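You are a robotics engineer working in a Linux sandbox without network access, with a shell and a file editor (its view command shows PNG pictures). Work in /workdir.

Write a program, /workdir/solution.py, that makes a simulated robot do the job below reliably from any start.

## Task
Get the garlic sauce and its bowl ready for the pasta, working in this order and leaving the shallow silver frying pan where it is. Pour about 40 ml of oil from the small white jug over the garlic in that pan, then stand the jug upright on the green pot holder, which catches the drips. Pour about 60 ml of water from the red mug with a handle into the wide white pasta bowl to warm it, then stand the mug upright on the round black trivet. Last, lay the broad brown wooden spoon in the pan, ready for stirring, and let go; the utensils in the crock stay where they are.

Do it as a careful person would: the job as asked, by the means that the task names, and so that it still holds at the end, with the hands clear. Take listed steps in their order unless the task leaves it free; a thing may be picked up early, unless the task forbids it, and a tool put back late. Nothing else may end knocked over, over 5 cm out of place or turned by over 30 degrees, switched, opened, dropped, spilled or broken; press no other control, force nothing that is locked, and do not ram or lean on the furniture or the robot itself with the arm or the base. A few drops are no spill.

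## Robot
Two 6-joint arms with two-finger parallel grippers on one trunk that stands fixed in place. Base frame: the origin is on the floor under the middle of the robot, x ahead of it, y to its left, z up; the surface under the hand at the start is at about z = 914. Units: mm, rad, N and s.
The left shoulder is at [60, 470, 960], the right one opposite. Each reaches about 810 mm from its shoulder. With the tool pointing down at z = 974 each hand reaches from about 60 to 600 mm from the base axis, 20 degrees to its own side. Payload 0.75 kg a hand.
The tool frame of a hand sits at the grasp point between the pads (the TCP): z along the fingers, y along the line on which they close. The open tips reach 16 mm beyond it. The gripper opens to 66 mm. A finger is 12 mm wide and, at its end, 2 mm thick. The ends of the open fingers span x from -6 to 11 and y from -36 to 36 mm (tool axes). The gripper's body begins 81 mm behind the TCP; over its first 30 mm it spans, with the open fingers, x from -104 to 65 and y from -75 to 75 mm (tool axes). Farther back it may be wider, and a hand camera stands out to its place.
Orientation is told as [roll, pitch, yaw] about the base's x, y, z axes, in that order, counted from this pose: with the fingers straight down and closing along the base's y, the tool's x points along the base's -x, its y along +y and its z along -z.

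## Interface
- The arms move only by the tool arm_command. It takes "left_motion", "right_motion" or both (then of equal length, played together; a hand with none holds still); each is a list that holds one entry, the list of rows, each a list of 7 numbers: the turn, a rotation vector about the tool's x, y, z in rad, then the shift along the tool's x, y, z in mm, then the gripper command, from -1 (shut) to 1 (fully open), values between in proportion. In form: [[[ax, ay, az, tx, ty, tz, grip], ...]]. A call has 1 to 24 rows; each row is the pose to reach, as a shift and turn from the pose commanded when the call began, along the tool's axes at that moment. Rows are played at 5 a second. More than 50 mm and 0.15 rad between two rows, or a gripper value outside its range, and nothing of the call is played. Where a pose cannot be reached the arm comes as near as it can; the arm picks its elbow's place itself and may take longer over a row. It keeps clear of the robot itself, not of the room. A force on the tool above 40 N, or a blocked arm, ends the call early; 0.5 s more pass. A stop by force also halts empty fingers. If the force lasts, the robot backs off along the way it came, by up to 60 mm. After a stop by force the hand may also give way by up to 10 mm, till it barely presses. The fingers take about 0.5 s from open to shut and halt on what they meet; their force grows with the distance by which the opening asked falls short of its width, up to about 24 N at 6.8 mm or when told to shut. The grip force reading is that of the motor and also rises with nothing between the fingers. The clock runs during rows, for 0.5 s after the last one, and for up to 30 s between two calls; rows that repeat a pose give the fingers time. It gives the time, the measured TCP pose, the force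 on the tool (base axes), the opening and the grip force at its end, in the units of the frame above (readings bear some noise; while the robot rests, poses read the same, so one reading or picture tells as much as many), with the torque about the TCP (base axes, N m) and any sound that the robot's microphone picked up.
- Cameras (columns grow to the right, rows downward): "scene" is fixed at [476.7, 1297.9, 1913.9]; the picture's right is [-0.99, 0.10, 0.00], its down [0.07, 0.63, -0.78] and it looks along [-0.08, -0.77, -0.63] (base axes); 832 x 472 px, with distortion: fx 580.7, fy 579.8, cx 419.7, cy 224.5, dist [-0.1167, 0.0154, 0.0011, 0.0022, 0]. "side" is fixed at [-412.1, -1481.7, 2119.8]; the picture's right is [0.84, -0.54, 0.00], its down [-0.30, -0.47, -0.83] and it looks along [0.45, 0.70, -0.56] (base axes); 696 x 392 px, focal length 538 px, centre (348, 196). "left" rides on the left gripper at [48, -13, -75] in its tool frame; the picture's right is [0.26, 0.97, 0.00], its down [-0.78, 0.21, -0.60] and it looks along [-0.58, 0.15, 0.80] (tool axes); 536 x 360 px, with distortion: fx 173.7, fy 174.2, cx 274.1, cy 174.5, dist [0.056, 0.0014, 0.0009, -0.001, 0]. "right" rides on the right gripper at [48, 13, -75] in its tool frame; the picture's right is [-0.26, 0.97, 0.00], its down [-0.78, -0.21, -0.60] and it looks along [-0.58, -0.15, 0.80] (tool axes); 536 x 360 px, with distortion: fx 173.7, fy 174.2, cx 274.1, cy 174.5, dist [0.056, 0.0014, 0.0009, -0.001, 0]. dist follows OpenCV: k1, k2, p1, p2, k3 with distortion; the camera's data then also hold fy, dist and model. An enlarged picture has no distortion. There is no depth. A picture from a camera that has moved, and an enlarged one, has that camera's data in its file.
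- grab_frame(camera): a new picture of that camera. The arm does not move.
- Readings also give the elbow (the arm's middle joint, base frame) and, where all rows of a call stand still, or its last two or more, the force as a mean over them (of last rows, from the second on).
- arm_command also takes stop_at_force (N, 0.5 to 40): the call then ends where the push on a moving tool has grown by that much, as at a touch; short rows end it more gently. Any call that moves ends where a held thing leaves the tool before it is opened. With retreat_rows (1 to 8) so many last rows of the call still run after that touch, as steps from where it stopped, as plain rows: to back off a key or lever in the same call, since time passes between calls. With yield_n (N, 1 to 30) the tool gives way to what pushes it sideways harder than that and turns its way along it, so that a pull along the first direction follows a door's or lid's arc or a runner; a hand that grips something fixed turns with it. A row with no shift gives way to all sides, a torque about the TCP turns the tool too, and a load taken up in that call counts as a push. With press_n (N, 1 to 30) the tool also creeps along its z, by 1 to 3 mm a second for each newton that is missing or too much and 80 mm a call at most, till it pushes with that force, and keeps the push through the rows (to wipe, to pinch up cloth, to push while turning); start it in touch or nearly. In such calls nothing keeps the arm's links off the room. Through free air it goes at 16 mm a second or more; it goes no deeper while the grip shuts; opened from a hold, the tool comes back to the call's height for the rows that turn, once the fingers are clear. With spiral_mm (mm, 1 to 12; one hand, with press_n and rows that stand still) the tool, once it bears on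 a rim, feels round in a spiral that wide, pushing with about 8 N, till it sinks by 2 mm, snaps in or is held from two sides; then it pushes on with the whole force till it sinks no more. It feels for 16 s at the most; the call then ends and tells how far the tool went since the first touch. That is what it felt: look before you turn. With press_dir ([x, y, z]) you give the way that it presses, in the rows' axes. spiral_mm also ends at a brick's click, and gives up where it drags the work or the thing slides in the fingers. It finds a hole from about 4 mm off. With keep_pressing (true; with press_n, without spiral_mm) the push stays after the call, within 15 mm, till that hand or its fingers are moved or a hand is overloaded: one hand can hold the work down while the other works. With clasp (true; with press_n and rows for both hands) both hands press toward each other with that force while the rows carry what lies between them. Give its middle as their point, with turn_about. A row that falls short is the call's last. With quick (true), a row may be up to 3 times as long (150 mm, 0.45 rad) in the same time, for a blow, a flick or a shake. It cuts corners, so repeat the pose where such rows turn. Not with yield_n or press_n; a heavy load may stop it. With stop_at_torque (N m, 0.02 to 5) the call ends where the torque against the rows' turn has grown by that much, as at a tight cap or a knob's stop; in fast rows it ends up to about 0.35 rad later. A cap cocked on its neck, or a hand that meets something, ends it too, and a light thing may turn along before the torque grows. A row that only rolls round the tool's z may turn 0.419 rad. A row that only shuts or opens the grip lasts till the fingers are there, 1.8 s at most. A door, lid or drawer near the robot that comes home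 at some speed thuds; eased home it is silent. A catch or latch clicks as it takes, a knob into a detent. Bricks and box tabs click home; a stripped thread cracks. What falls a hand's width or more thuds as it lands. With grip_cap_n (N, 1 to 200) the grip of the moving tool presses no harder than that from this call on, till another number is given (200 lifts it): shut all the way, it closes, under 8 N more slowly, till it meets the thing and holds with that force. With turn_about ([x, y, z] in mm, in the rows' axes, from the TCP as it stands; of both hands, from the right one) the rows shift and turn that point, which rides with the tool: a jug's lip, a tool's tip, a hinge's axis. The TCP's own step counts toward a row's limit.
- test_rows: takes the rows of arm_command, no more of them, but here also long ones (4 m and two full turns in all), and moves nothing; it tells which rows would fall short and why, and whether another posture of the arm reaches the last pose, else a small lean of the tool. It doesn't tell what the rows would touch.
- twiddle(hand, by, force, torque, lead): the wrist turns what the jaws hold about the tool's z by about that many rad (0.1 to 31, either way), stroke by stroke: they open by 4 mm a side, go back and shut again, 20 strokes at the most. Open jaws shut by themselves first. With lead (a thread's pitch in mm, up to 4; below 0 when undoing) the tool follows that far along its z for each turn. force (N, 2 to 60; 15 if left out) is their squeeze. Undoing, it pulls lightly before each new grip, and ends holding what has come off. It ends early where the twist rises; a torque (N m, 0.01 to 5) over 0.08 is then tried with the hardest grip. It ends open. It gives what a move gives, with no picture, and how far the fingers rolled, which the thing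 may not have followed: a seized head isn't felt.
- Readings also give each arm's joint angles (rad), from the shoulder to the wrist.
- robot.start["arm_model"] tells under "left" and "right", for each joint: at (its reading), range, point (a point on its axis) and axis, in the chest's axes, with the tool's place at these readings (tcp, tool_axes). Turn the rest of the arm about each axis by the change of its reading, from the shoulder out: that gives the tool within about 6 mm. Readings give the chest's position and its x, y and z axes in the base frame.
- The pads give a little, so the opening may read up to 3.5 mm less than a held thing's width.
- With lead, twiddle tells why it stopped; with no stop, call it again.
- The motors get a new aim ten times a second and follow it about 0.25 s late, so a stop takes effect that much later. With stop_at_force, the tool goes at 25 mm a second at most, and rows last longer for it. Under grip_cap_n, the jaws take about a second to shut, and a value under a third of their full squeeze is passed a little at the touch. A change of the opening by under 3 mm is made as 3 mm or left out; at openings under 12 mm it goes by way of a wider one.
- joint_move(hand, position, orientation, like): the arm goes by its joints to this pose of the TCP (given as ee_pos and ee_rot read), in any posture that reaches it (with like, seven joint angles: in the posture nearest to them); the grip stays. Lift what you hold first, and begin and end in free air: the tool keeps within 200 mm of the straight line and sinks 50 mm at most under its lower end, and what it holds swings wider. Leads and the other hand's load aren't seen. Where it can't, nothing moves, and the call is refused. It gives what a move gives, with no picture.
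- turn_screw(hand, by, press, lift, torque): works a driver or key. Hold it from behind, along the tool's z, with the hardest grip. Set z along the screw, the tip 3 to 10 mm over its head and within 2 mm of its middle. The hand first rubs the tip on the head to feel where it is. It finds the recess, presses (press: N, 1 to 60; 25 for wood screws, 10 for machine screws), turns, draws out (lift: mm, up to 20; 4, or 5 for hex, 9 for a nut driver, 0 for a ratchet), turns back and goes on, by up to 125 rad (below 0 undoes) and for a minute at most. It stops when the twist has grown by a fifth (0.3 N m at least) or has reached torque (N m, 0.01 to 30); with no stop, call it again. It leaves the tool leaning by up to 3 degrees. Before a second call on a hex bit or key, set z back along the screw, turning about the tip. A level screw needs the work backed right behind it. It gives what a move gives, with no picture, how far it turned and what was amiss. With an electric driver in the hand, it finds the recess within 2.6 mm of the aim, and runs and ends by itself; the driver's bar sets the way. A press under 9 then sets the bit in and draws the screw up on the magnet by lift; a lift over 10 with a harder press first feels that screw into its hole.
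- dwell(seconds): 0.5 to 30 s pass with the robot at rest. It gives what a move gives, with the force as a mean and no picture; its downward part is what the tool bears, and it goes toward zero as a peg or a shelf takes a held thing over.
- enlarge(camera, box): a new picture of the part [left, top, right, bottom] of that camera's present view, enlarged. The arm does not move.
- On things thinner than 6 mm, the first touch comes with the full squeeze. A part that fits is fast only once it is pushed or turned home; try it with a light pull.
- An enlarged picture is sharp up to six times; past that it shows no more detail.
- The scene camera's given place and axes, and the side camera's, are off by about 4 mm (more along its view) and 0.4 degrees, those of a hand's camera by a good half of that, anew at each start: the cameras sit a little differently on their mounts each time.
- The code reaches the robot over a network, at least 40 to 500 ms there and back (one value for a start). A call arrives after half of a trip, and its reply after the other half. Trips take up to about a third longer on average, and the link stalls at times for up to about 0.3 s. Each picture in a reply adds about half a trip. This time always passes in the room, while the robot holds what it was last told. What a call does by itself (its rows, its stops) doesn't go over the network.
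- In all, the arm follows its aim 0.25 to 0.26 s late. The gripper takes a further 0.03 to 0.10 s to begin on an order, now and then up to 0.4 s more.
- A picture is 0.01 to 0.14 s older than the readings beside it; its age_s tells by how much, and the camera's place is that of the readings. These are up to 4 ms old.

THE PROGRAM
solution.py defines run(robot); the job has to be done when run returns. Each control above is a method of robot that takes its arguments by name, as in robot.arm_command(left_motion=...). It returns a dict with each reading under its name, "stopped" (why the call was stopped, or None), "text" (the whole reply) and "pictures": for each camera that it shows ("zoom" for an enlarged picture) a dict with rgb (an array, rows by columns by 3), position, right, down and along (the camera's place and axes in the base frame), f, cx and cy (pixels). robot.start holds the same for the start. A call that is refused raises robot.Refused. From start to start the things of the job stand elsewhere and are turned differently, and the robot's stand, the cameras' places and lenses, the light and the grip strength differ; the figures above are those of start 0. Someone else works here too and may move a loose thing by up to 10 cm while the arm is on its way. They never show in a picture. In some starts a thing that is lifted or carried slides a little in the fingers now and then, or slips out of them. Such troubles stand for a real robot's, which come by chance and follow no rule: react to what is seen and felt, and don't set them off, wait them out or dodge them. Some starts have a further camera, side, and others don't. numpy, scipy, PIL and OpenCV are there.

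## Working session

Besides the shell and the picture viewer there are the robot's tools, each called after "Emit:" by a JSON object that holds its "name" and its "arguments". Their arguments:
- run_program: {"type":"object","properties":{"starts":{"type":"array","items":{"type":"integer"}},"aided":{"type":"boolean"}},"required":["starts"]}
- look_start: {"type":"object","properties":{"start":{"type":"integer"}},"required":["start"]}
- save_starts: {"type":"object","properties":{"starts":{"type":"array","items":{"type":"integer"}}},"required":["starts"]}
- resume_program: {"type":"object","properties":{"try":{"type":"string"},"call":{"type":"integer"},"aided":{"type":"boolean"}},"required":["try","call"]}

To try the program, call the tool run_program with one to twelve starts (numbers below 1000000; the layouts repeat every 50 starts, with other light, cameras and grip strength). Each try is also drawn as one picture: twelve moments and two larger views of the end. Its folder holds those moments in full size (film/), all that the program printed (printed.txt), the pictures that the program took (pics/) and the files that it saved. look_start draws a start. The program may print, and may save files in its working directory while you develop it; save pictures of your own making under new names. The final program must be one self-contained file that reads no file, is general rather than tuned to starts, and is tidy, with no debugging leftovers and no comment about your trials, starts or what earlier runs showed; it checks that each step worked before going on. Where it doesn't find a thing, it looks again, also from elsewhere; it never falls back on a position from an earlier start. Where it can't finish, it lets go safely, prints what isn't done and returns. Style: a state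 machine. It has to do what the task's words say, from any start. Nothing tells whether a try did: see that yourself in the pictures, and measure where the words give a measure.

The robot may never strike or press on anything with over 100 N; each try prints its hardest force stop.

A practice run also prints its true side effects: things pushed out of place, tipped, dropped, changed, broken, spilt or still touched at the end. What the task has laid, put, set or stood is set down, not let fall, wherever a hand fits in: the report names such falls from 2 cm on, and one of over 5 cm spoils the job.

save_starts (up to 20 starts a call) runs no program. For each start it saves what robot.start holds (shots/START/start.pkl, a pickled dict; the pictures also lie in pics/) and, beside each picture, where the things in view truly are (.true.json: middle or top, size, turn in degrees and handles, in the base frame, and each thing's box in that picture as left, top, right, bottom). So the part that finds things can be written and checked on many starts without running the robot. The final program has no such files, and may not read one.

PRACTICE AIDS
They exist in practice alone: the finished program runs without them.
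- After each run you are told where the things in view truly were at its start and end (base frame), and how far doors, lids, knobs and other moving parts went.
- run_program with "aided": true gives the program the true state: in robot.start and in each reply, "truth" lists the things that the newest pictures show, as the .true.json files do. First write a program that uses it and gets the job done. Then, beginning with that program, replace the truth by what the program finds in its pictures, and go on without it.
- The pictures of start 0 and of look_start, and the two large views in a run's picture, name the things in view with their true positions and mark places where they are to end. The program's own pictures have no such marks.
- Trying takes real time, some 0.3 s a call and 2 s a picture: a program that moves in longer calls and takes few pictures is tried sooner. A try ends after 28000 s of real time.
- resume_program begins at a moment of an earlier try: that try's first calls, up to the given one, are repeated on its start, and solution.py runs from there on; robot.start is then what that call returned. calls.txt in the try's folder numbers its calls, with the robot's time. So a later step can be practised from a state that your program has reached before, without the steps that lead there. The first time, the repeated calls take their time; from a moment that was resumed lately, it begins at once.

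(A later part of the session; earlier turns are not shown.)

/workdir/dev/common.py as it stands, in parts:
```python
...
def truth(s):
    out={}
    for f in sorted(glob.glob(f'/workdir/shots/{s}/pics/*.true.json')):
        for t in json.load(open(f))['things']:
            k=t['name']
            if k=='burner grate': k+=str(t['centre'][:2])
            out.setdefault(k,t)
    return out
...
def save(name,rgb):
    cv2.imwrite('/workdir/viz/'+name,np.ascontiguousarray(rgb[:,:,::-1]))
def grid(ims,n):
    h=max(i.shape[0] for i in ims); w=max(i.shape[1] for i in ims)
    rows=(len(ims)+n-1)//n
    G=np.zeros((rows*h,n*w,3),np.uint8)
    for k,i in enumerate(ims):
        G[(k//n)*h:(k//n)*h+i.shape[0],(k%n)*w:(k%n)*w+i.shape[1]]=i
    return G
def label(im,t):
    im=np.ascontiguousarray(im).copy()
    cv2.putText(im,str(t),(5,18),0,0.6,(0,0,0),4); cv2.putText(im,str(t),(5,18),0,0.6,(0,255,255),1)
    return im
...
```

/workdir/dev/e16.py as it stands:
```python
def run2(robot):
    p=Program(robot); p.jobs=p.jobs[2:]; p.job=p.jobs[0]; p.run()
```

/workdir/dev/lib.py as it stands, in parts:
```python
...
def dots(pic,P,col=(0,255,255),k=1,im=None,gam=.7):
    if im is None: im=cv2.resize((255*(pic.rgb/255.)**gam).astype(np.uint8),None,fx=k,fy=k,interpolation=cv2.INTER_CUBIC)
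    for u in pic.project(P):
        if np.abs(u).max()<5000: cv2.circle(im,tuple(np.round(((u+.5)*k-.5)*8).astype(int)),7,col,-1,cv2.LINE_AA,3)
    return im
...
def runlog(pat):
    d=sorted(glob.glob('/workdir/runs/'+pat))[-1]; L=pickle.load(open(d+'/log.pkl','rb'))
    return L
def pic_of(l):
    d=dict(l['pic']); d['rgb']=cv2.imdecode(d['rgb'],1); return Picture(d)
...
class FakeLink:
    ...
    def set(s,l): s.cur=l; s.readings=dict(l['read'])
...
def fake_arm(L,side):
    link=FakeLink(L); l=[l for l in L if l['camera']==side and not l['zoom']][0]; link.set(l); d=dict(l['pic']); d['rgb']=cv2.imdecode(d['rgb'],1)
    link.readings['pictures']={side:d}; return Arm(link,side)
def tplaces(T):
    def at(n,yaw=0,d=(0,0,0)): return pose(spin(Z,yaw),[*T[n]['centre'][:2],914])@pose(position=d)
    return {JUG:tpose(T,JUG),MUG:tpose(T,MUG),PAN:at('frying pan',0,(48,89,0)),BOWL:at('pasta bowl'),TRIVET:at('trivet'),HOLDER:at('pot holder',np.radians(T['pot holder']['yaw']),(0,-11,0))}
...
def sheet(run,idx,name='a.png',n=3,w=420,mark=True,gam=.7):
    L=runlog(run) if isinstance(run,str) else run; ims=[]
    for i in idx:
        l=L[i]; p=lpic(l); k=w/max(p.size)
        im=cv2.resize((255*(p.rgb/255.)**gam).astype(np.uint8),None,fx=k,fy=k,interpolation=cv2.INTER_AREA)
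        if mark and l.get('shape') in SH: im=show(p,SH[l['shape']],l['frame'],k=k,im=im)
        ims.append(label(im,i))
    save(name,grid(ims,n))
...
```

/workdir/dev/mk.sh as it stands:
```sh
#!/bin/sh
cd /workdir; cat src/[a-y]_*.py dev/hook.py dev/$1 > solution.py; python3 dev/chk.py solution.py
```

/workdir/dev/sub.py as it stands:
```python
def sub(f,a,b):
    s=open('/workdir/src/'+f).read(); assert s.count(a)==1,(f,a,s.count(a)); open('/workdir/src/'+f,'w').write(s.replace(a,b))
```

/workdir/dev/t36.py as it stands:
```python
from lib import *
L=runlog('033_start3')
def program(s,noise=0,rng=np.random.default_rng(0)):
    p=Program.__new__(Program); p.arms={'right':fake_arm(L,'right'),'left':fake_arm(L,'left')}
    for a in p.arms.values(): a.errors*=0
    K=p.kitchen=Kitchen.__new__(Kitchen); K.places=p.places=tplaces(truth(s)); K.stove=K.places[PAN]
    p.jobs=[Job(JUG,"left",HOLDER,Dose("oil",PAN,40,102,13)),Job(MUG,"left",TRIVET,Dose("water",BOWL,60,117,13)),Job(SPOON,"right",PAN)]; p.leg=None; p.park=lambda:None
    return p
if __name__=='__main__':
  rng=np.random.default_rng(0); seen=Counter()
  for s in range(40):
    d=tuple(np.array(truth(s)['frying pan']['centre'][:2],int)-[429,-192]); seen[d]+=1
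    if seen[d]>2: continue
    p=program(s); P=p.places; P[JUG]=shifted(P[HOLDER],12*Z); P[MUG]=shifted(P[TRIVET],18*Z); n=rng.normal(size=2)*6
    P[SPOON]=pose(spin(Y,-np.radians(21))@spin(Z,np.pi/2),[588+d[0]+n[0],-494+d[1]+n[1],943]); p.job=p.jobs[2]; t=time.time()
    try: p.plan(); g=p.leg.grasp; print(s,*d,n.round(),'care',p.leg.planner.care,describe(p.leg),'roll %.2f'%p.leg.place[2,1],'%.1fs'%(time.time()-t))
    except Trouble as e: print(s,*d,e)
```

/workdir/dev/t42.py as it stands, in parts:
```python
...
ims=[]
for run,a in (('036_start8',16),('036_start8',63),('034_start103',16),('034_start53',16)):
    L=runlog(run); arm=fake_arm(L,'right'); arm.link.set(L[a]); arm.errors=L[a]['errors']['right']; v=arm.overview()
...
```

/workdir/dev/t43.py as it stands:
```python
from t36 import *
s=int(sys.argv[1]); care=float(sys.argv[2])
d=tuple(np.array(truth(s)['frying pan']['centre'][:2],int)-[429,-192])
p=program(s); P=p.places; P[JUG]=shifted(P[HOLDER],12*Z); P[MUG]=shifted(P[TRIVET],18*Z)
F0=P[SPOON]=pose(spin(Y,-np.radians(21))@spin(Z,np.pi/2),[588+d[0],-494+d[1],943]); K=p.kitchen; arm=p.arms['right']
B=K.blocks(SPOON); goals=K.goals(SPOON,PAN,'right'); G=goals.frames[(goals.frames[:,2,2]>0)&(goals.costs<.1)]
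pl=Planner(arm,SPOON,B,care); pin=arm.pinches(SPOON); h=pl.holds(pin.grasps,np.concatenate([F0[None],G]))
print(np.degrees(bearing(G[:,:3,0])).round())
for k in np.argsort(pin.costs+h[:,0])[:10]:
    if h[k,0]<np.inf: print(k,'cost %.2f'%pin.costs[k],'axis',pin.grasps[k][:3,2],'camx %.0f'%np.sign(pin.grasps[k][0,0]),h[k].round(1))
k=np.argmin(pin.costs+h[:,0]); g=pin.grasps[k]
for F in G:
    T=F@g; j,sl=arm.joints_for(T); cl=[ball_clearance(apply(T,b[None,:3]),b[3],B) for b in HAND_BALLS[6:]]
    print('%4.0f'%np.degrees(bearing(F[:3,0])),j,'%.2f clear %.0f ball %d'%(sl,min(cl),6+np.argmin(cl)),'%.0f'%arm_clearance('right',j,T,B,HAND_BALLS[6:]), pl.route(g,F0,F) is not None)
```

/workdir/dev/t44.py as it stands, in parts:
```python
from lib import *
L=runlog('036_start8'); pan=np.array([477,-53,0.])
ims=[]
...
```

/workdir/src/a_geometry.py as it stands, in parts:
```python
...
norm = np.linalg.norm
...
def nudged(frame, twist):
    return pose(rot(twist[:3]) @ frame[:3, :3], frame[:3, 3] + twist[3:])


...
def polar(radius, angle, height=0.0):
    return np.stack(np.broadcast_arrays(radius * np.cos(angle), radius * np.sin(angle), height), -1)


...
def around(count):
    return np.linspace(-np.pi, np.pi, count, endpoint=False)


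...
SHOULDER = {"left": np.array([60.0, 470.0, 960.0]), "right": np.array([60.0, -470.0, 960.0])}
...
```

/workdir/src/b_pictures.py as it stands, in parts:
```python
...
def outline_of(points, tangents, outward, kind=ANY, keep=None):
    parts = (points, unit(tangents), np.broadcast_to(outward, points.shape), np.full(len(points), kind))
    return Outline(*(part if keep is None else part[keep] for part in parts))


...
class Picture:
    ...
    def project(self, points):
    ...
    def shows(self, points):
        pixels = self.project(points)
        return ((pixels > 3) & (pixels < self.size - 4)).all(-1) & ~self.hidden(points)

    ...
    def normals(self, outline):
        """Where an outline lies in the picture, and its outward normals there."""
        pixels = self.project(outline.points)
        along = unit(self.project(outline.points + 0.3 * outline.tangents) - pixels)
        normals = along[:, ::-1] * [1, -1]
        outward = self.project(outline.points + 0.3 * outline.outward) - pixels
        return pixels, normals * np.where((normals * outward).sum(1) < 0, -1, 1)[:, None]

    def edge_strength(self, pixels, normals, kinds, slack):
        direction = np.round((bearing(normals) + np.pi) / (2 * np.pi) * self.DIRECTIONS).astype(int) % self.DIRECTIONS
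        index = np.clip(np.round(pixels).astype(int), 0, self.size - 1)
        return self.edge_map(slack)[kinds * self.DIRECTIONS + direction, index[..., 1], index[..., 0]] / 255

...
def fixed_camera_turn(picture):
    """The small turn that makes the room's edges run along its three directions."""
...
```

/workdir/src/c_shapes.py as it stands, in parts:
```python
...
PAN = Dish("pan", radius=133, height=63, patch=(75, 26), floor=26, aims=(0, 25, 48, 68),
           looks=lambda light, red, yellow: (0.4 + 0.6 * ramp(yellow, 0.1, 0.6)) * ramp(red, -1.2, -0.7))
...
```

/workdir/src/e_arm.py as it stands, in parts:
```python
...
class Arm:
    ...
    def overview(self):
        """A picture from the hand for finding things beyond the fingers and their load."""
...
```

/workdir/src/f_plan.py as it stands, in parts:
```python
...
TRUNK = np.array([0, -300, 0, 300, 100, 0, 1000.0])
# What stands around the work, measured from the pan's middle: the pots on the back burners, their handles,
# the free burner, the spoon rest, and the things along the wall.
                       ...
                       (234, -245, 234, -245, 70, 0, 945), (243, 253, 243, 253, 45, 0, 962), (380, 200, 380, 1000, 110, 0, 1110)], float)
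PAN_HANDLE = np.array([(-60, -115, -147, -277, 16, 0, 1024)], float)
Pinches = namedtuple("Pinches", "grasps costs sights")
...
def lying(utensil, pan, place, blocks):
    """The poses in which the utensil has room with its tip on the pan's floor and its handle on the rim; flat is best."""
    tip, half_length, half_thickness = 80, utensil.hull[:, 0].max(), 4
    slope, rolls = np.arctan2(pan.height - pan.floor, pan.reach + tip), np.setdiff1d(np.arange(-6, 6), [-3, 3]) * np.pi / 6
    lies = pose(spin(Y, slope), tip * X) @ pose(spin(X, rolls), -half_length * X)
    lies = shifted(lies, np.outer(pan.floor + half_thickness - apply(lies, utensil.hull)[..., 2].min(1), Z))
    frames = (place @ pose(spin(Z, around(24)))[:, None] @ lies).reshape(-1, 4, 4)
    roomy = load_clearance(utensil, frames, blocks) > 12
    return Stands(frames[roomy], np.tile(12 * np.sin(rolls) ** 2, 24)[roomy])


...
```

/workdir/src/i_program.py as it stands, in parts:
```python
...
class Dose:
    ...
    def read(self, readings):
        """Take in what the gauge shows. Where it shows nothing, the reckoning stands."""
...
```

View /workdir/viz/a.png

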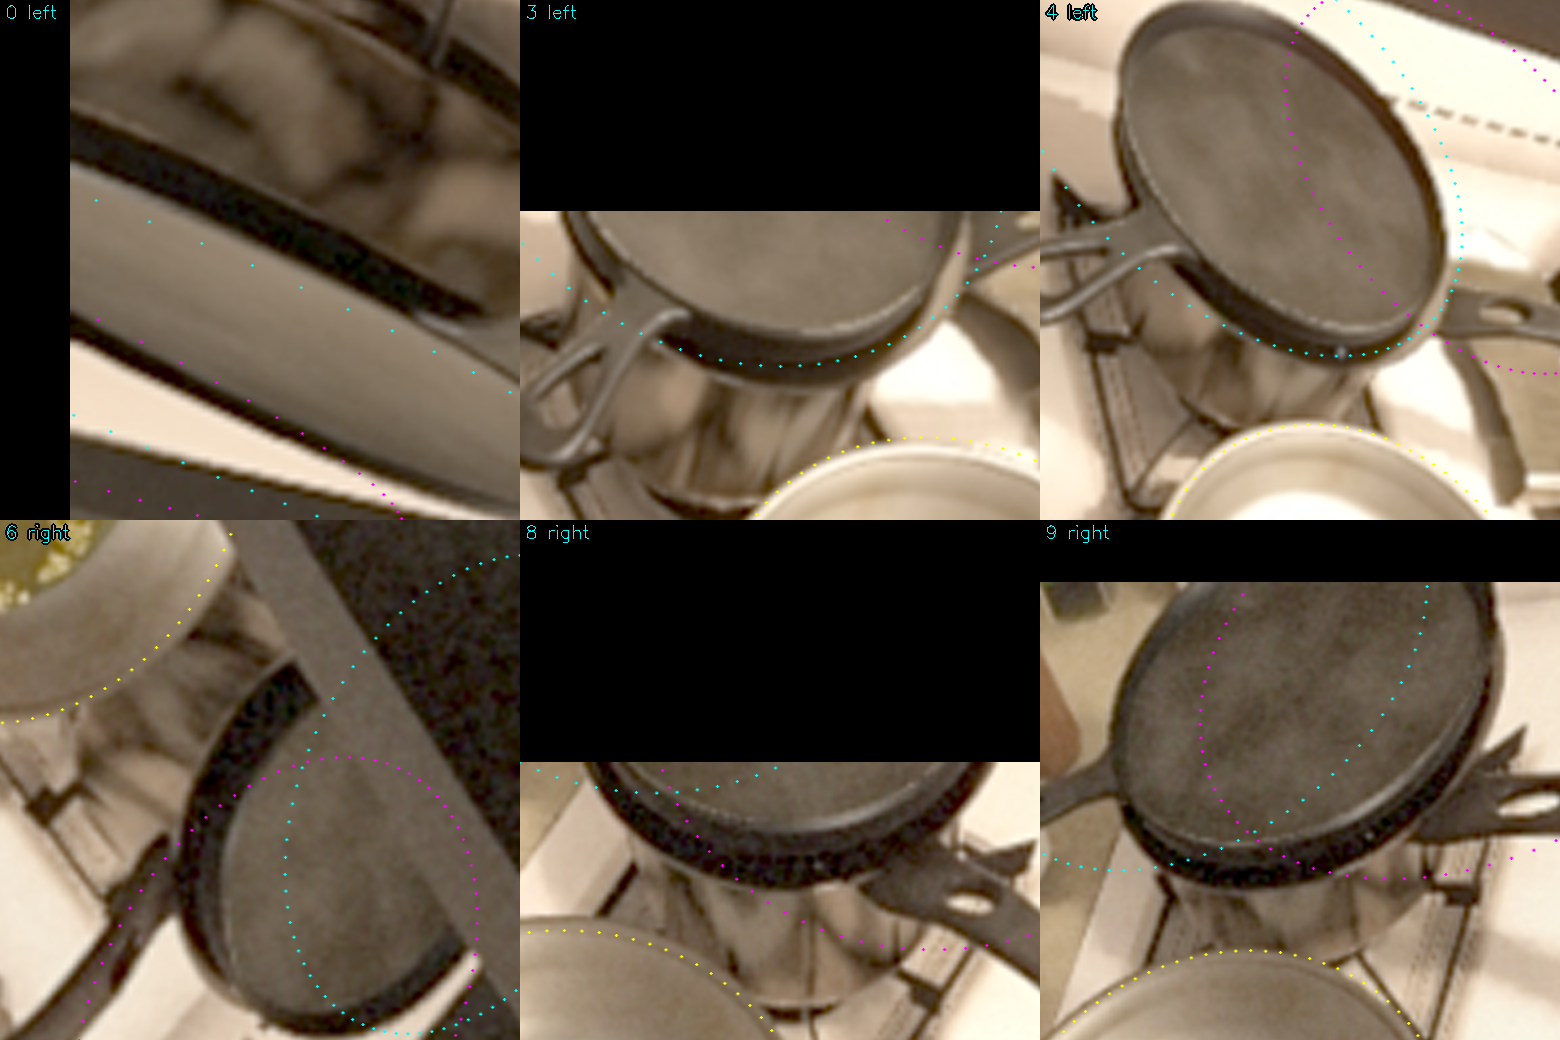

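```bash
cd /workdir/dev; export OMP_NUM_THREADS=1; cat > t45.py <<'E'
from lib import *
from scipy.optimize import differential_evolution as de
PICS=[]
for run,s in (('036_start8',8),('034_start53',3)):
  L=runlog(run); pan=tplaces(truth(s))[PAN][:3,3]*[1,1,0]
  for i,l in enumerate(L[:17]):
    if l['zoom']: continue
    if l['camera'] in SHOULDER:
        arm=fake_arm(L,l['camera']); arm.link.set(l); arm.errors=L[16]['errors'][l['camera']]; p=arm.overview()
    else:
        p=pic_of(l); p.pose=nudged(p.pose,np.r_[fixed_camera_turn(p),0,0,0])
    if p.shows(pan+[222,0,1000]): PICS.append((p,pan,l['camera']))
def sc(v):
    t=0;n=0
    for p,pan,_ in PICS:
        a=around(60); o=outline_of(pan+[v[0],v[1],0]+polar(v[2],a,v[3]),polar(1,a+np.pi/2),polar(1,a)); sh=p.shows(o.points)
        t+=(p.edge_strength(*p.normals(o),o.kinds,2)*sh).sum(); n+=sh.sum()
    return -t/(n+50)
if __name__=='__main__':
  r=de(sc,[(190,260),(-30,30),(75,125),(1030,1100)],maxiter=25,popsize=12,seed=0); print(r.x,r.fun); v=r.x
  ims=[]
  H=[np.linspace(a,b,20) for a,b in eval(sys.argv[1])]
  for p,pan,cam in PICS:
    c=pan+[200,0,1020]; u=p.project(c); R=int((330 if cam not in SHOULDER else 260)*p.focal[0]/norm(p.eye-c)); k=200/R
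    im=dots(p,pan+[v[0],v[1],0]+polar(v[2],around(60),v[3]),k=k,gam=.5)
    for h in H: im=dots(p,pan+h,(255,0,255),k=k,im=im)
    im=cv2.copyMakeBorder(im,300,300,300,300,0); x,y=(u*k+300).astype(int); ims.append(label(im[y-200:y+200,x-200:x+200],cam))
  save('a.png',grid(ims[:8],4))
E
python3 t45.py "[((222,55,1055),(183,203,1055)),((222,55,1055),(183,-227,1055))]"
```

```text
[ 251.01    7.53   99.47 1032.7 ] -0.5618386977432483
```

View /workdir/viz/a.png

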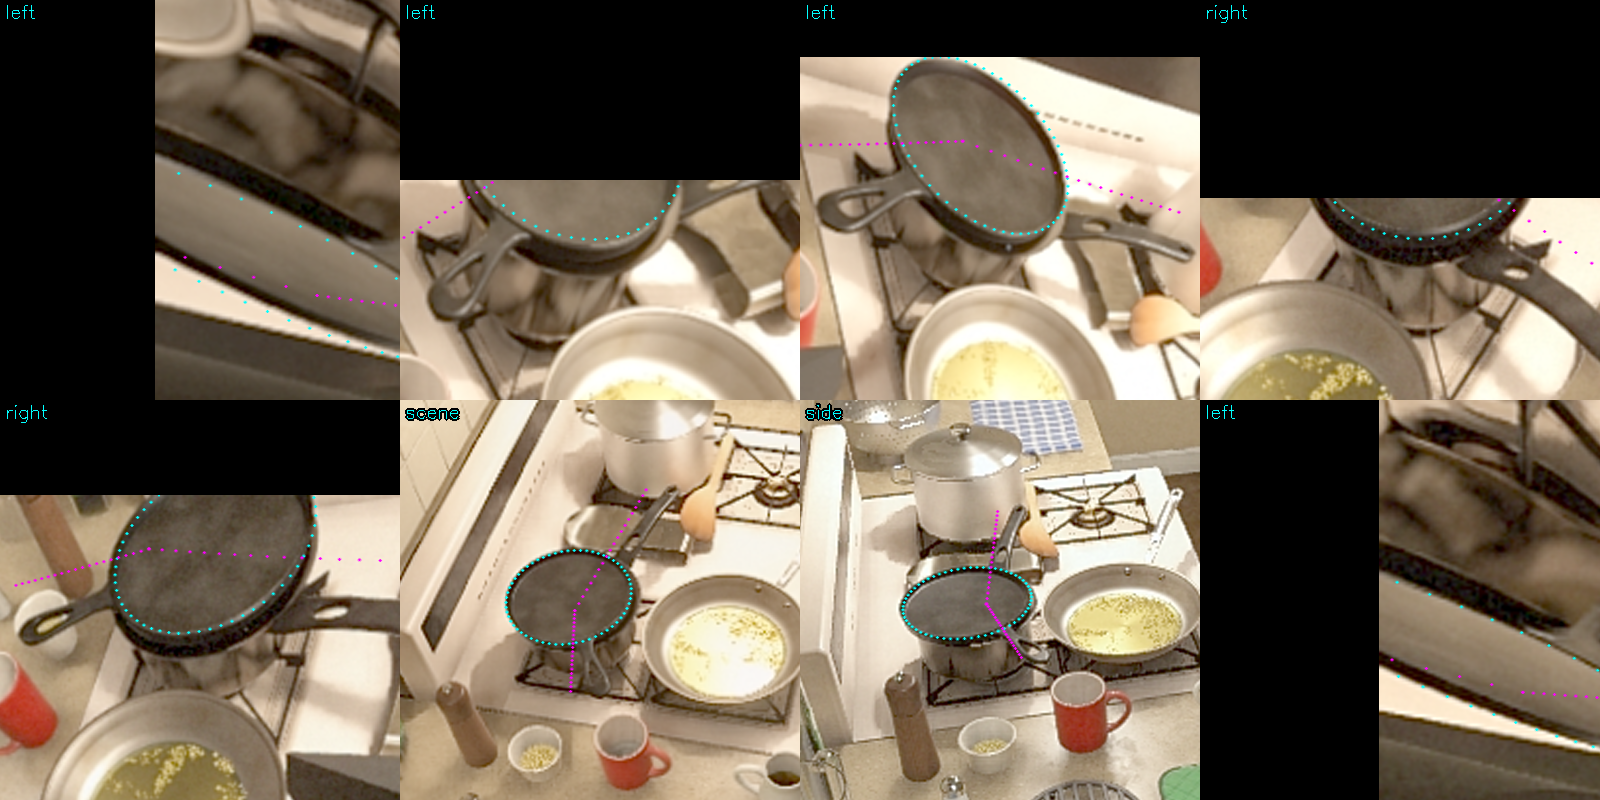

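```bash
cd /workdir/dev; export OMP_NUM_THREADS=1; cat > t46.py <<'E'
from t45 import *
def px(i,xy):
    p,pan,cam=PICS[i]; c=pan+[200,0,1020]; u=p.project(c); R=int((330 if cam not in SHOULDER else 260)*p.focal[0]/norm(p.eye-c)); k=200/R
    return u+(np.array(xy)-[400*(i%4)+200,400*(i//4)+200])/k
for name,obs in dict(skillet={2:(822,207),4:(20,632),5:(598,694),6:(1046,655),1:(438,316)},root={2:(915,190),4:(108,600),5:(590,643),1:(515,240)},sauce={2:(1192,252),5:(678,490),6:(1020,510)},sroot={2:(1065,225),5:(622,562),4:(280,615),3:(1470,262)}).items():
    r=least_squares(lambda q:np.concatenate([PICS[i][0].project(PICS[i][1]+q)-px(i,xy) for i,xy in obs.items()]),[200,0,1030.]); print(name,r.x,abs(r.fun).max())
E
python3 t46.py
```

```text
skillet [ 142.57  193.2  1035.53] 4.653951687310894
root [ 186.4    99.35 1028.52] 2.3239609238768857
sauce [ 138.79 -253.   1038.83] 1.8607456062655388
sroot [ 183.16  -83.93 1017.94] 1.127658039560302
```

```bash
cd /workdir/dev; export OMP_NUM_THREADS=1; sed -i 's/^for name,obs in dict(.*$/for name,obs in dict(mill={5:(452,686),6:(912,679)},millfoot={5:(480,760),6:(918,772)},ramekin={5:(536,748),6:(988,738)},salt={5:(507,788),6:(955,778)},panhandle={6:(1177,491),5:(400,400)}).items():/' t46.py; python3 t46.py; python3 - <<'E'
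from sub import sub
s=open('/workdir/src/f_plan.py').read()
a=s.index('# What stands around'); b=s.index('PAN_HANDLE =')
print(s[a:b])
E
```

```text
mill [ 334.04  248.49 1080.81] 1.5801915029826432
millfoot [349.73 252.85 905.2 ] 1.6988684914356895
ramekin [245.88 242.03 944.32] 0.3093038223202882
salt [292.89 292.96 913.79] 3.420515690343649
panhandle [ 103.9   377.69 1531.99] 61.79857114265455
# What stands around the work, measured from the pan's middle: the pots on the back burners, their handles,
# the free burner, the spoon rest, and the things along the wall.
BACKGROUND = np.array([(222, 55, 222, -80, 118, 0, 1065), (222, -435, 222, -435, 104, 0, 1128), (93, -477, 93, -393, 10, 1030, 1048),
                       (222, 55, 183, 203, 22, 0, 1062), (222, 55, 183, -227, 22, 0, 1062), (0, -435, 0, -435, 125, 0, 945),
                       (234, -245, 234, -245, 70, 0, 945), (243, 253, 243, 253, 45, 0, 962), (380, 200, 380, 1000, 110, 0, 1110)], float)
```

```bash
cd /workdir/dev; export OMP_NUM_THREADS=1; python3 - <<'E'
s=open('/workdir/src/f_plan.py').read()
a=s.index('BACKGROUND ='); b=s.index('PAN_HANDLE =')
s=s[:a]+'''BACKGROUND = np.array([(250, 6, 250, 6, 110, 0, 1042), (222, -435, 222, -435, 104, 0, 1128), (93, -477, 93, -393, 10, 1030, 1048),
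                       (186, 99, 149, 180, 22, 0, 1044), (183, -84, 142, -243, 14, 1005, 1045), (0, -435, 0, -435, 125, 0, 945),
                       (234, -245, 234, -245, 70, 0, 945), (245, 245, 245, 245, 45, 0, 962), (380, 200, 380, 1000, 110, 0, 1110)], float)
'''+s[b:]
open('/workdir/src/f_plan.py','w').write(s)
E
python3 t43.py 5 0.5; python3 t36.py
```

```text
[-120. -105.  -90.  -75.  -60.  -45.  -30.  -15.    0.   15.   30.   45.   90.  105.  120.]
68 cost 1.40 axis [-0.3  -0.07 -0.95] camx 1 [1.3 inf inf 0.6 0.9 inf inf inf inf inf inf inf inf inf inf inf]
19 cost 1.40 axis [-0.3  -0.07 -0.95] camx -1 [1.4 inf inf inf 0.8 inf inf inf inf inf inf inf inf inf inf inf]
82 cost 4.10 axis [-0.31 -0.17 -0.94] camx 1 [0.6 inf inf 0.5 inf inf inf inf inf inf inf inf inf inf inf inf]
33 cost 4.10 axis [-0.31 -0.17 -0.94] camx -1 [1.2 inf inf inf inf inf inf inf inf inf inf inf inf inf inf inf]
81 cost 3.95 axis [-0.16 -0.18 -0.97] camx 1 [1.4 0.9 0.8 inf inf inf inf inf inf inf inf inf inf inf inf inf]
95 cost 9.85 axis [-0.17 -0.31 -0.94] camx 1 [0.6 0.9 inf inf inf inf inf inf inf inf inf inf inf inf 1.2 0. ]
46 cost 9.85 axis [-0.17 -0.31 -0.94] camx -1 [0.7 inf inf inf inf inf inf inf inf inf inf inf inf inf 1.3 0.1]
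96 cost 10.00 axis [-0.32 -0.28 -0.9 ] camx 1 [0.6 inf 1.  inf inf inf inf inf inf inf inf inf inf inf inf 0.6]
47 cost 10.00 axis [-0.32 -0.28 -0.9 ] camx -1 [0.7 inf inf 1.5 inf inf inf inf inf inf inf inf inf inf inf 1.3]
94 cost 9.70 axis [-0.03 -0.32 -0.95] camx 1 [1.  inf inf inf inf inf inf inf inf inf inf inf inf 1.1 0.2 0. ]
-120 [ 0.65  0.46  1.31  0.3   0.97 -0.42] 0.76 clear 6 ball 14 6 False
-105 [ 0.62  0.5   1.23  0.4   1.1  -0.73] 0.72 clear 6 ball 14 6 False
 -90 [ 0.59  0.57  1.12  0.46  1.27 -0.99] 0.65 clear 20 ball 14 20 False
 -75 [ 0.58  0.66  0.97  0.48  1.45 -1.21] 0.56 clear 29 ball 6 29 False
 -60 [ 0.57  0.77  0.76  0.48  1.65 -1.4 ] 0.45 clear 25 ball 6 25 False
 -45 [ 0.58  0.96  0.41  0.48  1.92 -1.56] 0.12 clear 31 ball 6 31 False
 -30 [ 0.59  1.07  0.2   0.46  2.11 -1.74] -0.20 clear 35 ball 14 12 False
 -15 [ 0.61  1.08  0.2   0.39  2.2  -2.  ] -0.32 clear 33 ball 14 10 False
   0 [ 0.64  1.09  0.2   0.29  2.27 -2.27] -0.41 clear 31 ball 14 10 False
  15 [ 0.67  1.09  0.2   0.16  2.32 -2.56] -0.47 clear 32 ball 14 13 False
  30 [ 0.71  1.09  0.2   0.02  2.34 -2.86] -0.50 clear 33 ball 14 20 False
  45 [ 0.74  1.09  0.2  -0.13  2.33  3.12] -0.50 clear 34 ball 14 29 False
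  90 [ 0.83  1.08  0.2  -0.44  2.14  2.3 ] -0.31 clear 33 ball 14 33 False
 105 [ 0.85  1.07  0.2  -0.49  2.04  2.06] -0.19 clear 34 ball 14 34 False
 120 [ 0.87  0.93  0.47 -0.49  1.82  1.9 ] 0.17 clear 34 ball 14 34 False
0 -50 -50 [ 1. -1.] care 1 right axis [-0.31 -0.17 -0.94] cam 128 place [ 462.12 -213.82  970.1 ] yaw 120 roll 0.00 1.0s
1 -50 0 [4. 1.] care 1 right axis [-0.31 -0.17 -0.94] cam 128 place [427.   -32.77 970.1 ] yaw -90 roll 0.00 1.0s
2 150 -50 [-3.  2.] care -0.5 right axis [-0.02 -0.2  -0.98] cam 106 place [ 627.   -223.23  982.07] yaw 90 roll -0.49 3.2s
3 0 0 [8. 6.] care 1 right axis [-0.17 -0.31 -0.94] cam 118 place [ 512.12 -163.82  970.1 ] yaw 120 roll 0.00 3.5s
4 0 50 [-4. -8.] care 1 right axis [-0.3  -0.07 -0.95] cam 127 place [512.12   7.82 983.67] yaw -120 roll 0.49 0.9s
5 0 0 [-4.  0.] care 1 right axis [-0.3  -0.07 -0.95] cam 127 place [512.12 -42.18 983.67] yaw -120 roll 0.49 1.5s
8 0 50 [-14.  -1.] care 1 right axis [-0.29  0.02 -0.96] cam 127 place [ 512.12 -113.82  982.07] yaw 120 roll -0.49 0.8s
9 -50 50 [-7. -4.] care 1 right axis [-0.3  -0.07 -0.95] cam 127 place [462.12   7.82 983.67] yaw -120 roll 0.49 2.4s
10 -50 0 [-3. -2.] care 1 right axis [-0.3  -0.07 -0.95] cam 127 place [427.   -32.77 970.1 ] yaw -90 roll 0.00 1.4s
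12 50 50 [2. 6.] care 0.5 right axis [-0.3  -0.07 -0.95] cam 127 place [ 562.12 -113.82  982.07] yaw 120 roll -0.49 2.7s
16 -50 -50 [-1.  8.] care 1 right axis [-0.16 -0.18 -0.97] cam 31 place [ 462.12 -213.82  970.1 ] yaw 120 roll 0.00 1.0s
21 50 50 [-4.  2.] care 1 right axis [-0.3  -0.07 -0.95] cam 127 place [ 562.12 -113.82  982.07] yaw 120 roll -0.49 1.5s
24 50 -150 [5. 1.] care 1 right axis [-0.31 -0.17 -0.94] cam 128 place [ 562.12 -313.82  970.1 ] yaw 120 roll 0.00 0.9s
25 0 -100 [-4. -6.] care 1 right axis [-0.3  -0.07 -0.95] cam 127 place [ 512.12 -263.82  970.1 ] yaw 120 roll 0.00 0.8s
30 100 -100 [-3.  1.] care 1 right axis [-0.3  -0.07 -0.95] cam 127 place [ 612.12 -142.18  983.67] yaw -120 roll 0.49 0.7s
31 -50 50 [-6. -1.] care 1 right axis [-0.3  -0.07 -0.95] cam 127 place [462.12   7.82 983.67] yaw -120 roll 0.49 2.6s
39 50 0 [-1.  3.] care 1 right axis [-0.3  -0.07 -0.95] cam 127 place [562.12 -42.18 983.67] yaw -120 roll 0.49 0.7s
```

```bash
cd /workdir/dev; export OMP_NUM_THREADS=1; python3 - <<'E'
from sub import sub
sub('f_plan.py','''    slope, rolls = np.arctan2(pan.height - pan.floor, pan.reach + tip), np.setdiff1d(np.arange(-6, 6), [-3, 3]) * np.pi / 6
''','''    slope = np.arctan2(pan.height - pan.floor, pan.reach + tip)
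    rolls = np.radians(np.add.outer([0, 180], [0, 15, -15, 30, -30, 60, -60])).ravel()
''')
sub('f_plan.py',"np.tile(12 * np.sin(rolls) ** 2, 24)","np.tile(8 * np.sin(rolls) ** 2, 24)")
E
python3 t36.py; ./mk.sh e16.py
```

```text
0 -50 -50 [ 1. -1.] care 1 right axis [-0.31 -0.17 -0.94] cam 128 place [ 462.12 -213.82  970.1 ] yaw 120 roll 0.00 1.2s
1 -50 0 [4. 1.] care 1 right axis [-0.31 -0.17 -0.94] cam 128 place [427.   -32.77 970.1 ] yaw -90 roll 0.00 1.1s
2 150 -50 [-3.  2.] care 1 right axis [-0.03 -0.32 -0.95] cam 107 place [ 662.12 -213.82  975.37] yaw 120 roll -0.26 1.6s
3 0 0 [8. 6.] care 0.5 right axis [-0.31 -0.17 -0.94] cam 128 place [ 512.12 -163.82  975.37] yaw 120 roll -0.26 2.0s
4 0 50 [-4. -8.] care 1 right axis [-0.3  -0.07 -0.95] cam 127 place [512.12   7.82 983.67] yaw -120 roll 0.49 1.6s
5 0 0 [-4.  0.] care 1 right axis [-0.3  -0.07 -0.95] cam 127 place [ 512.12 -163.82  975.37] yaw 120 roll -0.26 1.1s
8 0 50 [-14.  -1.] care 1 right axis [-0.29  0.02 -0.96] cam 127 place [ 512.12 -113.82  982.07] yaw 120 roll -0.49 2.5s
9 -50 50 [-7. -4.] care 1 right axis [-0.3  -0.07 -0.95] cam 127 place [408.82  14.84 975.48] yaw -75 roll 0.26 1.7s
10 -50 0 [-3. -2.] care 1 right axis [-0.3  -0.07 -0.95] cam 127 place [ 462.12 -163.82  975.37] yaw 120 roll -0.26 1.3s
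12 50 50 [2. 6.] care 0.5 right axis [-0.3  -0.07 -0.95] cam 127 place [ 562.12 -113.82  982.07] yaw 120 roll -0.49 1.7s
16 -50 -50 [-1.  8.] care 1 right axis [-0.16 -0.18 -0.97] cam 31 place [ 462.12 -213.82  970.1 ] yaw 120 roll 0.00 1.4s
21 50 50 [-4.  2.] care 1 right axis [-0.3  -0.07 -0.95] cam 127 place [ 562.12 -113.82  982.07] yaw 120 roll -0.49 1.0s
24 50 -150 [5. 1.] care 1 right axis [-0.31 -0.17 -0.94] cam 128 place [ 562.12 -313.82  970.1 ] yaw 120 roll 0.00 1.1s
25 0 -100 [-4. -6.] care 1 right axis [-0.3  -0.07 -0.95] cam 127 place [ 512.12 -263.82  970.1 ] yaw 120 roll 0.00 1.1s
30 100 -100 [-3.  1.] care 1 right axis [-0.3  -0.07 -0.95] cam 127 place [ 612.12 -263.82  975.37] yaw 120 roll -0.26 0.8s
31 -50 50 [-6. -1.] care 1 right axis [-0.3  -0.07 -0.95] cam 127 place [408.82  14.84 975.48] yaw -75 roll 0.26 1.9s
39 50 0 [-1.  3.] care 1 right axis [-0.3  -0.07 -0.95] cam 127 place [562.12 -42.18 983.67] yaw -120 roll 0.49 1.3s
```

Emit:
{"name": "run_program", "arguments": {"starts": [3], "aided": true}}

```text
start 3: the program ran to its end; ended at 323 s after 222 calls; force stops 5, the hardest at 44 N; side effects: none; picture: runs/037_start3/film.png
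truly, at the start (base frame, mm): milk jug middle [357.0, 157.0, 964.0], turned -165.0 degrees; frying pan middle [429.0, -192.0, 978.0], turned -118.0 degrees; pot holder middle [410.0, 330.0, 920.0], turned -90.0 degrees; mug middle [535.0, 180.0, 961.0], turned -178.0 degrees; pasta bowl middle [408.0, 608.0, 936.0], turned -95.0 degrees; trivet middle [610.0, 330.0, 923.0], turned -90.0 degrees; wooden spoon middle [588.0, -494.0, 943.0], turned -90.0 degrees; burner grate middle [472.0, -538.0, 922.0], turned -90.0 degrees; front right burner knob middle [303.0, -519.0, 838.0], turned to 0.0 degrees (shut 0.0, open 165.0); back right burner knob middle [303.0, -619.0, 838.0], turned to 0.0 degrees (shut 0.0, open 165.0); oven knob middle [303.0, -317.0, 838.0], turned to 0.0 degrees (shut 0.0, open 265.0); stock pot lid middle [699.0, -538.0, 1094.0], turned 0.0 degrees; back left burner knob middle [303.0, -15.0, 838.0], turned to 0.0 degrees (shut 0.0, open 165.0); stock pot middle [699.0, -538.0, 1003.0], turned 0.0 degrees
truly, at the end (base frame, mm): milk jug middle [357.0, 157.0, 964.0], turned -165.0 degrees; frying pan middle [429.0, -192.0, 978.0], turned -118.0 degrees; pot holder middle [410.0, 330.0, 920.0], turned -90.0 degrees; mug middle [535.0, 180.0, 961.0], turned -178.0 degrees; pasta bowl middle [408.0, 608.0, 936.0], turned -95.0 degrees; trivet middle [610.0, 330.0, 923.0], turned -90.0 degrees; wooden spoon middle [496.0, -172.0, 972.0], turned -75.0 degrees
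truly, parts that move: front right burner knob turns from 0 (shut) to 165 (open) degrees: 0 at the start, 0 to 0 on the way, 0 at the end; back right burner knob turns from 0 (shut) to 165 (open) degrees: 0 at the start, 0 to 0 on the way, 0 at the end; oven knob turns from 0 (shut) to 265 (open) degrees: 0 at the start, 0 to 0 on the way, 0 at the end; back left burner knob turns from 0 (shut) to 165 (open) degrees: 0 at the start, 0 to 0 on the way, 0 at the end; front left burner knob turns from 0 (shut) to 165 (open) degrees: 0 at the start, 0 to 0 on the way, 0 at the end
TAKE: the fingers missed the spoon
TAKE: the spoon is not where it was
TAKE: the right arm stopped in row 2 (right hand): the force on the tool passed its limit at 44 N (the readings are from after the stop); the commanded pose is now the measured one
TAKE: the right arm stopped in row 2 (right hand): the force on the tool passed its limit at 42 N (the readings are from after the stop); the commanded pose is now the measured one
TAKE: the right arm stopped in row 2 (right hand): the force on the tool passed its limit at 44 N (the readings are from after the stop); the commanded pose is now the measured one
TAKE: the right arm stopped in row 2 (right hand): the force on the tool passed its limit at 40 N (the readings are from after the stop); the commanded pose is now the measured one
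TAKE: the right arm stopped in row 2 (right hand): the force on the tool passed its limit at 40 N (the readings are from after the stop); the commanded pose is now the measured one
```

```bash
cd /workdir/dev; grep -v -e ' dish ' -e 'examine [jm]' -e ' lie ' ../runs/037*/notes.txt | cut -c1-4,10-150 | head -70
```

```text
  0 STATE CALIBRATE spoon 
  7 fingertips 0.49 [ 0.91  1.7  -1.22] [ 46.37 -13.58 -74.23] 
 15 fingertips 0.614 [ 1.8  -2.27 -0.88] [ 45.23  13.53 -72.67] 
 17 STATE SURVEY spoon 
 19 examine spoon [ 584.24 -499.85  939.  ] 0.581 0.947 [ 583.58 -495.95  941.12] [-0.4   0.04  0.92] #17
 19 STATE PLAN spoon 
 19 plan 1 0 5.386 right axis [-0.16 -0.18 -0.97] cam 115 place [ 511.38 -169.16  975.37] yaw 120 
 19 STATE APPROACH spoon 
 20 look spoon support 0.56 shift [ 0.77 -0.07  0.83  1.38  1.87  1.87] #18
 20 STATE TAKE spoon 
 22 look spoon support 0.51 shift [-0.08  0.32  0.31  0.17 -0.64 -0.89] #19
 22 miss [ 0.16 -0.11 -0.03 -0.87  0.25  0.18] [-12.3, -1.0, -0.5] 
 23 look spoon support 0.49 shift [ 0.03  0.    0.1  -0.42 -0.05  0.77] #20
 23 miss [-0.08 -0.08 -0.06  0.11  1.5  -2.06] [-16.9, -1.7, -1.1] 
 25 look spoon support 0.48 shift [ 1.    1.15  0.99  0.14  0.44 -0.38] #21
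 25 miss [ 1.04  1.35 -0.74  0.34 -0.87 -1.22] [-12.2, 0.1, 1.1] 
 26 gap 5.0 
 26 STATE RECOVER spoon 
 28 STATE SURVEY spoon 
 32 moved? pan 0.524 [0.19 0.32] [-3.45  1.55] 
 32 moved? bowl 1.038 [0.42 0.62] [-0.6  -0.73] 
 32 moved? trivet 0.688 [0.39 0.3 ] [-0.5   1.06] 
 32 moved? pot holder 0.713 [0.37 0.34] [0.46 0.68] 
 32 moved? mug 0.48 [0.21 0.27] [ 0.46 -7.19] 
 32 moved? jug 0.589 [0.38 0.21] [1.95 1.95] 
 32 STATE PLAN spoon 
 32 plan 1 0 3.951 right axis [-0.3  -0.07 -0.95] cam 124 place [ 511.38 -169.16  975.37] yaw 120 
 32 STATE APPROACH spoon 
 34 look spoon support 0.30 shift [ 0.84 -0.27 -1.84 12.43  4.92  0.49] #24
 34 STATE TAKE spoon 
 36 look spoon support 0.19 shift [ 0.49 -0.24 -1.96 -3.77 -1.21 -1.01] #25
 36 STATE RECOVER spoon 
 37 STATE SURVEY spoon 
 39 moved? pan 0.521 [0.19 0.32] [0.24 1.56] 
 39 moved? bowl 1.039 [0.42 0.62] [-0.6  -0.76] 
 39 moved? trivet 0.695 [0.4 0.3] [-0.5   1.07] 
 39 moved? pot holder 0.714 [0.37 0.34] [0.46 0.67] 
 39 moved? mug 0.472 [0.2  0.27] [ 0.41 -8.99] 
 39 moved? jug 0.579 [0.39 0.19] [2.02 2.02] 
 41 examine spoon [ 552.47 -484.25  939.  ] 0.528 0.971 [ 553.35 -487.44  936.18] [0.09 0.03 1.  ] #29
 41 STATE PLAN spoon 
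 41 plan 1 0 11.346 right axis [-0.17 -0.31 -0.94] cam 35 place [ 511.38 -169.16  970.1 ] yaw 120 
 41 plan 0.5 0 10.678 right axis [-0.17 -0.31 -0.94] cam 35 place [ 511.38 -169.16  970.1 ] yaw 120 
 41 plan 0 0 10.378 right axis [-0.17 -0.31 -0.94] cam 35 place [ 511.38 -169.16  970.1 ] yaw 120 
 41 STATE APPROACH spoon 
 42 look spoon support 0.61 shift [-0.26 -3.04 -1.87  2.58  2.24 -8.41] #30
 42 STATE TAKE spoon 
 45 look spoon support 0.60 shift [ 0.22 -1.52  0.07  0.69 -1.4   0.01] #31
 45 miss [ 1.25 -0.06  0.22  2.12  1.28  0.58] [17.0, 1.9, -0.9] 
 46 look spoon support 0.53 shift [ 0.04 -1.1  -0.01  0.59 -1.22  0.04] #32
 46 miss [ 1.58  0.29  0.22  2.08 -0.88 -1.25] [3.1, 1.0, 6.8] 
 49 STATE RECOVER spoon 
 50 STATE SURVEY spoon 
 54 moved? pan 0.525 [0.19 0.33] [-3.44  1.56] 
 54 moved? bowl 1.044 [0.42 0.62] [-0.6  -0.72] 
 54 moved? trivet 0.696 [0.4 0.3] [-0.5   1.11] 
 54 moved? pot holder 0.714 [0.37 0.34] [0.46 0.67] 
 54 moved? mug 0.48 [0.2  0.27] [ 0.45 -7.22] 
 54 moved? jug 0.582 [0.39 0.2 ] [2.02 2.02] 
 54 STATE PLAN spoon 
 54 plan 1 0 10.979 right axis [-0.17 -0.31 -0.94] cam 35 place [ 511.38 -169.16  970.1 ] yaw 120 
 54 plan 0.5 0 10.311 right axis [-0.17 -0.31 -0.94] cam 35 place [ 511.38 -169.16  970.1 ] yaw 120 
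 54 plan 0 0 5.773 right axis [-0.16 -0.18 -0.97] cam 34 place [ 494.44 -176.17  975.37] yaw 105 
 54 STATE APPROACH spoon 
 56 look spoon support 0.63 shift [-1.19  0.66  0.5  -0.64  3.25  2.19] #35
 56 STATE TAKE spoon 
 61 look spoon support 0.62 shift [ 0.15 -1.06 -0.22 -0.   -0.65 -0.35] #36
 61 miss [0.45 0.32 0.31 1.07 1.27 1.11] [12.8, 3.7, -1.9] 
 62 look spoon support 0.56 shift [ 0.18 -1.03 -0.34  0.19 -0.93 -0.15] #37
 62 miss [ 1.07 -0.04  0.54  0.99  0.05 -1.42] [2.5, 1.3, 7.3] 
```

View /workdir/runs/037_start3/film.png

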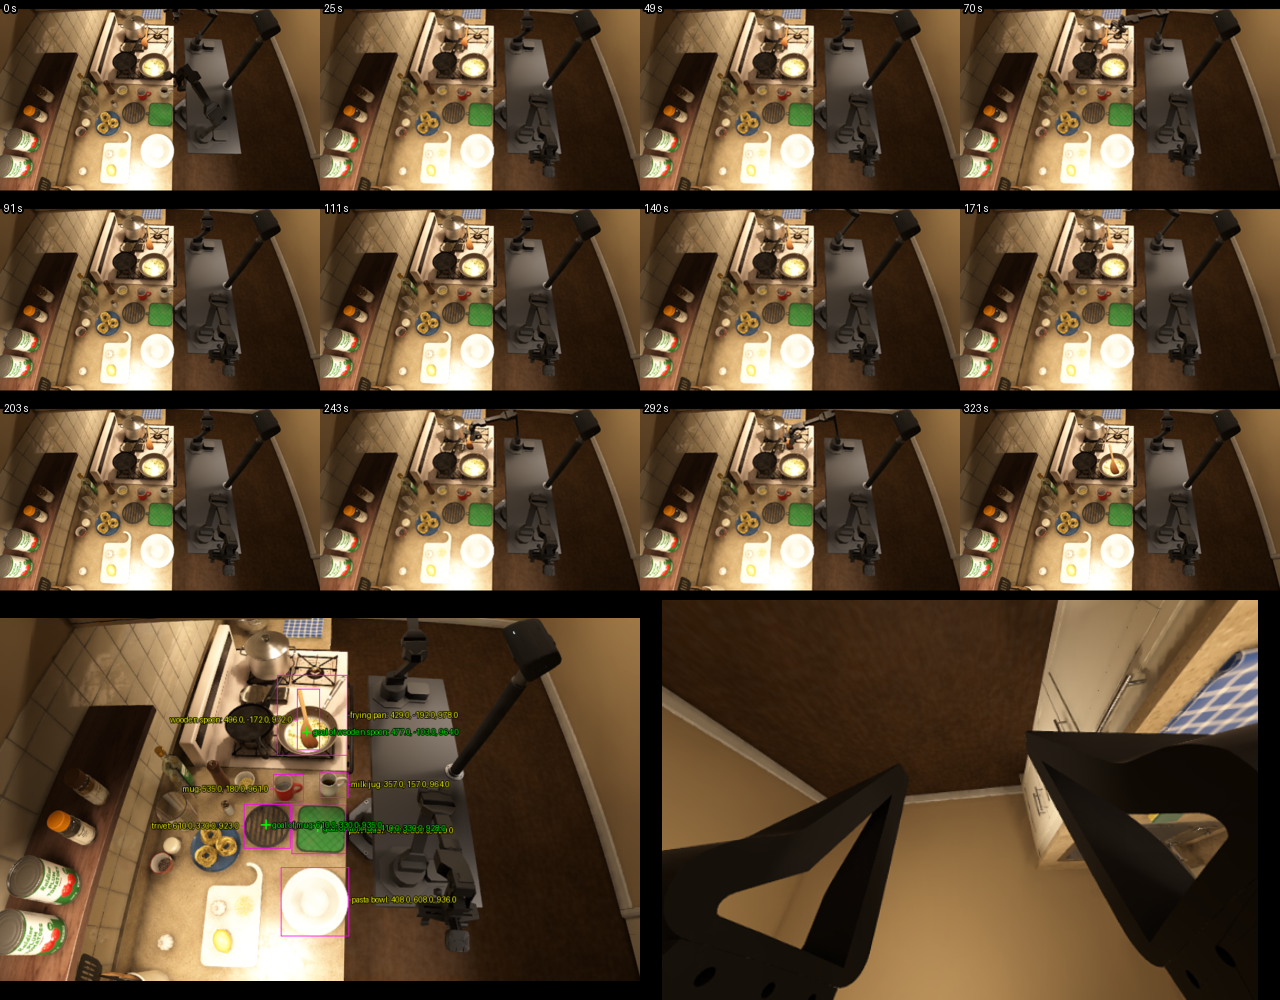

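```bash
cd /workdir/dev; grep -v -e ' dish ' -e 'examine [jm]' -e ' lie ' -e 'moved?' ../runs/037*/notes.txt | cut -c1-4,10-150 | tail -42; python3 - <<'E'
from lib import *
L=runlog('037*'); print(len(L),[(i,l.get('note')) for i,l in enumerate(L) if l.get('note') and i>60])
sheet(L,[19,21,24,29,32,len(L)-9],n=3,w=480)
E
```

```text
 93 STATE RECOVER spoon 
 94 STATE SURVEY spoon 
 98 STATE PLAN spoon 
 98 plan 1 0 5.634 right axis [-0.02 -0.2  -0.98] cam 21 place [ 494.44 -176.17  975.37] yaw 105 
 98 STATE APPROACH spoon 
100 look spoon support 0.66 shift [-1.04  1.   -0.5  -0.83  1.11  0.44] #50
100 STATE TAKE spoon 
103 look spoon support 0.64 shift [ 0.1  -1.06  0.33  0.21 -0.2   0.95] #51
103 miss [ 1.24 -0.23 -0.07  0.22 -0.18 -1.98] [14.7, 1.5, -2.5] 
105 look spoon support 0.64 shift [-0.1  -0.59  0.35  0.25  0.58  0.46] #52
105 miss [ 0.47  0.14 -0.28 -0.24 -0.24 -1.21] [13.5, 1.8, -2.8] 
109 look spoon support 0.60 shift [-0.13 -0.28 -0.18  0.75 -1.2   0.38] #53
109 miss [-0.31  0.21  0.06  2.08  0.63  5.51] [-7.1, 2.8, 27.7] 
113 STATE RECOVER spoon 
114 STATE SURVEY spoon 
117 STATE PLAN spoon 
117 plan 1 0 5.396 right axis [-0.02 -0.2  -0.98] cam 21 place [ 511.38 -169.16  975.37] yaw 120 
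117 STATE APPROACH spoon 
119 look spoon support 0.67 shift [-0.54  1.2  -1.36 -1.49  1.09 -0.99] #56
119 STATE TAKE spoon 
123 look spoon support 0.64 shift [ 0.23 -0.89  0.23 -0.44  0.48  1.41] #57
123 miss [ 1.31 -0.18 -0.16 -1.35  0.65 -2.14] [-3.8, -0.7, -6.4] 
125 look spoon support 0.64 shift [-0.16  0.   -0.05  0.09 -0.41  1.01] #58
125 miss [-0.48 -0.01 -0.03  0.85 -1.07 -0.37] [18.1, 2.8, -0.8] 
129 look spoon support 0.61 shift [-0.18 -0.27 -0.05  0.16 -0.25  0.29] #59
129 miss [ 0.19  0.2   0.03 -0.57  0.6   4.12] [-31.5, -2.8, 13.8] 
133 look spoon support 0.59 shift [-0.14 -0.08 -0.05 -0.08  0.1   0.15] #60
133 miss [-0.02  0.1  -0.   -0.67  0.7   4.25] [-26.5, -3.6, 15.8] 
137 look spoon support 0.64 shift [-0.28 -0.07 -0.   -0.18  0.24  0.55] #61
137 miss [-0.2   0.29  0.07 -0.87  0.81  3.98] [-7.8, -0.2, 24.7] 
141 look spoon support 0.61 shift [-0.29 -0.01 -0.   -0.21  0.22  0.65] #62
141 miss [-0.31  0.15 -0.01 -0.97  0.81  3.8 ] [-4.2, -1.4, 22.5] 
142 gap 53.0 
143 in hand support 0.55 [-0.4  -0.07 -1.71] tip [64.22 -6.53  2.27] tilt 8.6 gap 52.8 #63
143 STATE PLAN spoon 
143 plan 1 0 0.536 right axis [-0.01 -0.2  -0.98] cam 20 place [ 494.44 -176.17  975.37] yaw 105 
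143 STATE CARRY spoon 
145 in hand support 0.62 [-0.12 -0.7   0.42] tip [63.69 -6.98  1.96] tilt 17.1 gap 52.6 #64
145 STATE PLACE spoon 
147 laid [-0.2   1.67 -1.2 ] 52.6 
149 look spoon support 0.58 shift [-1.8   0.13  0.61  1.68  2.29  1.26] #68
149 STATE SURVEY spoon 
71 [(61, 'look'), (62, 'look'), (63, 'in hand'), (64, 'in hand'), (68, 'look')]
```

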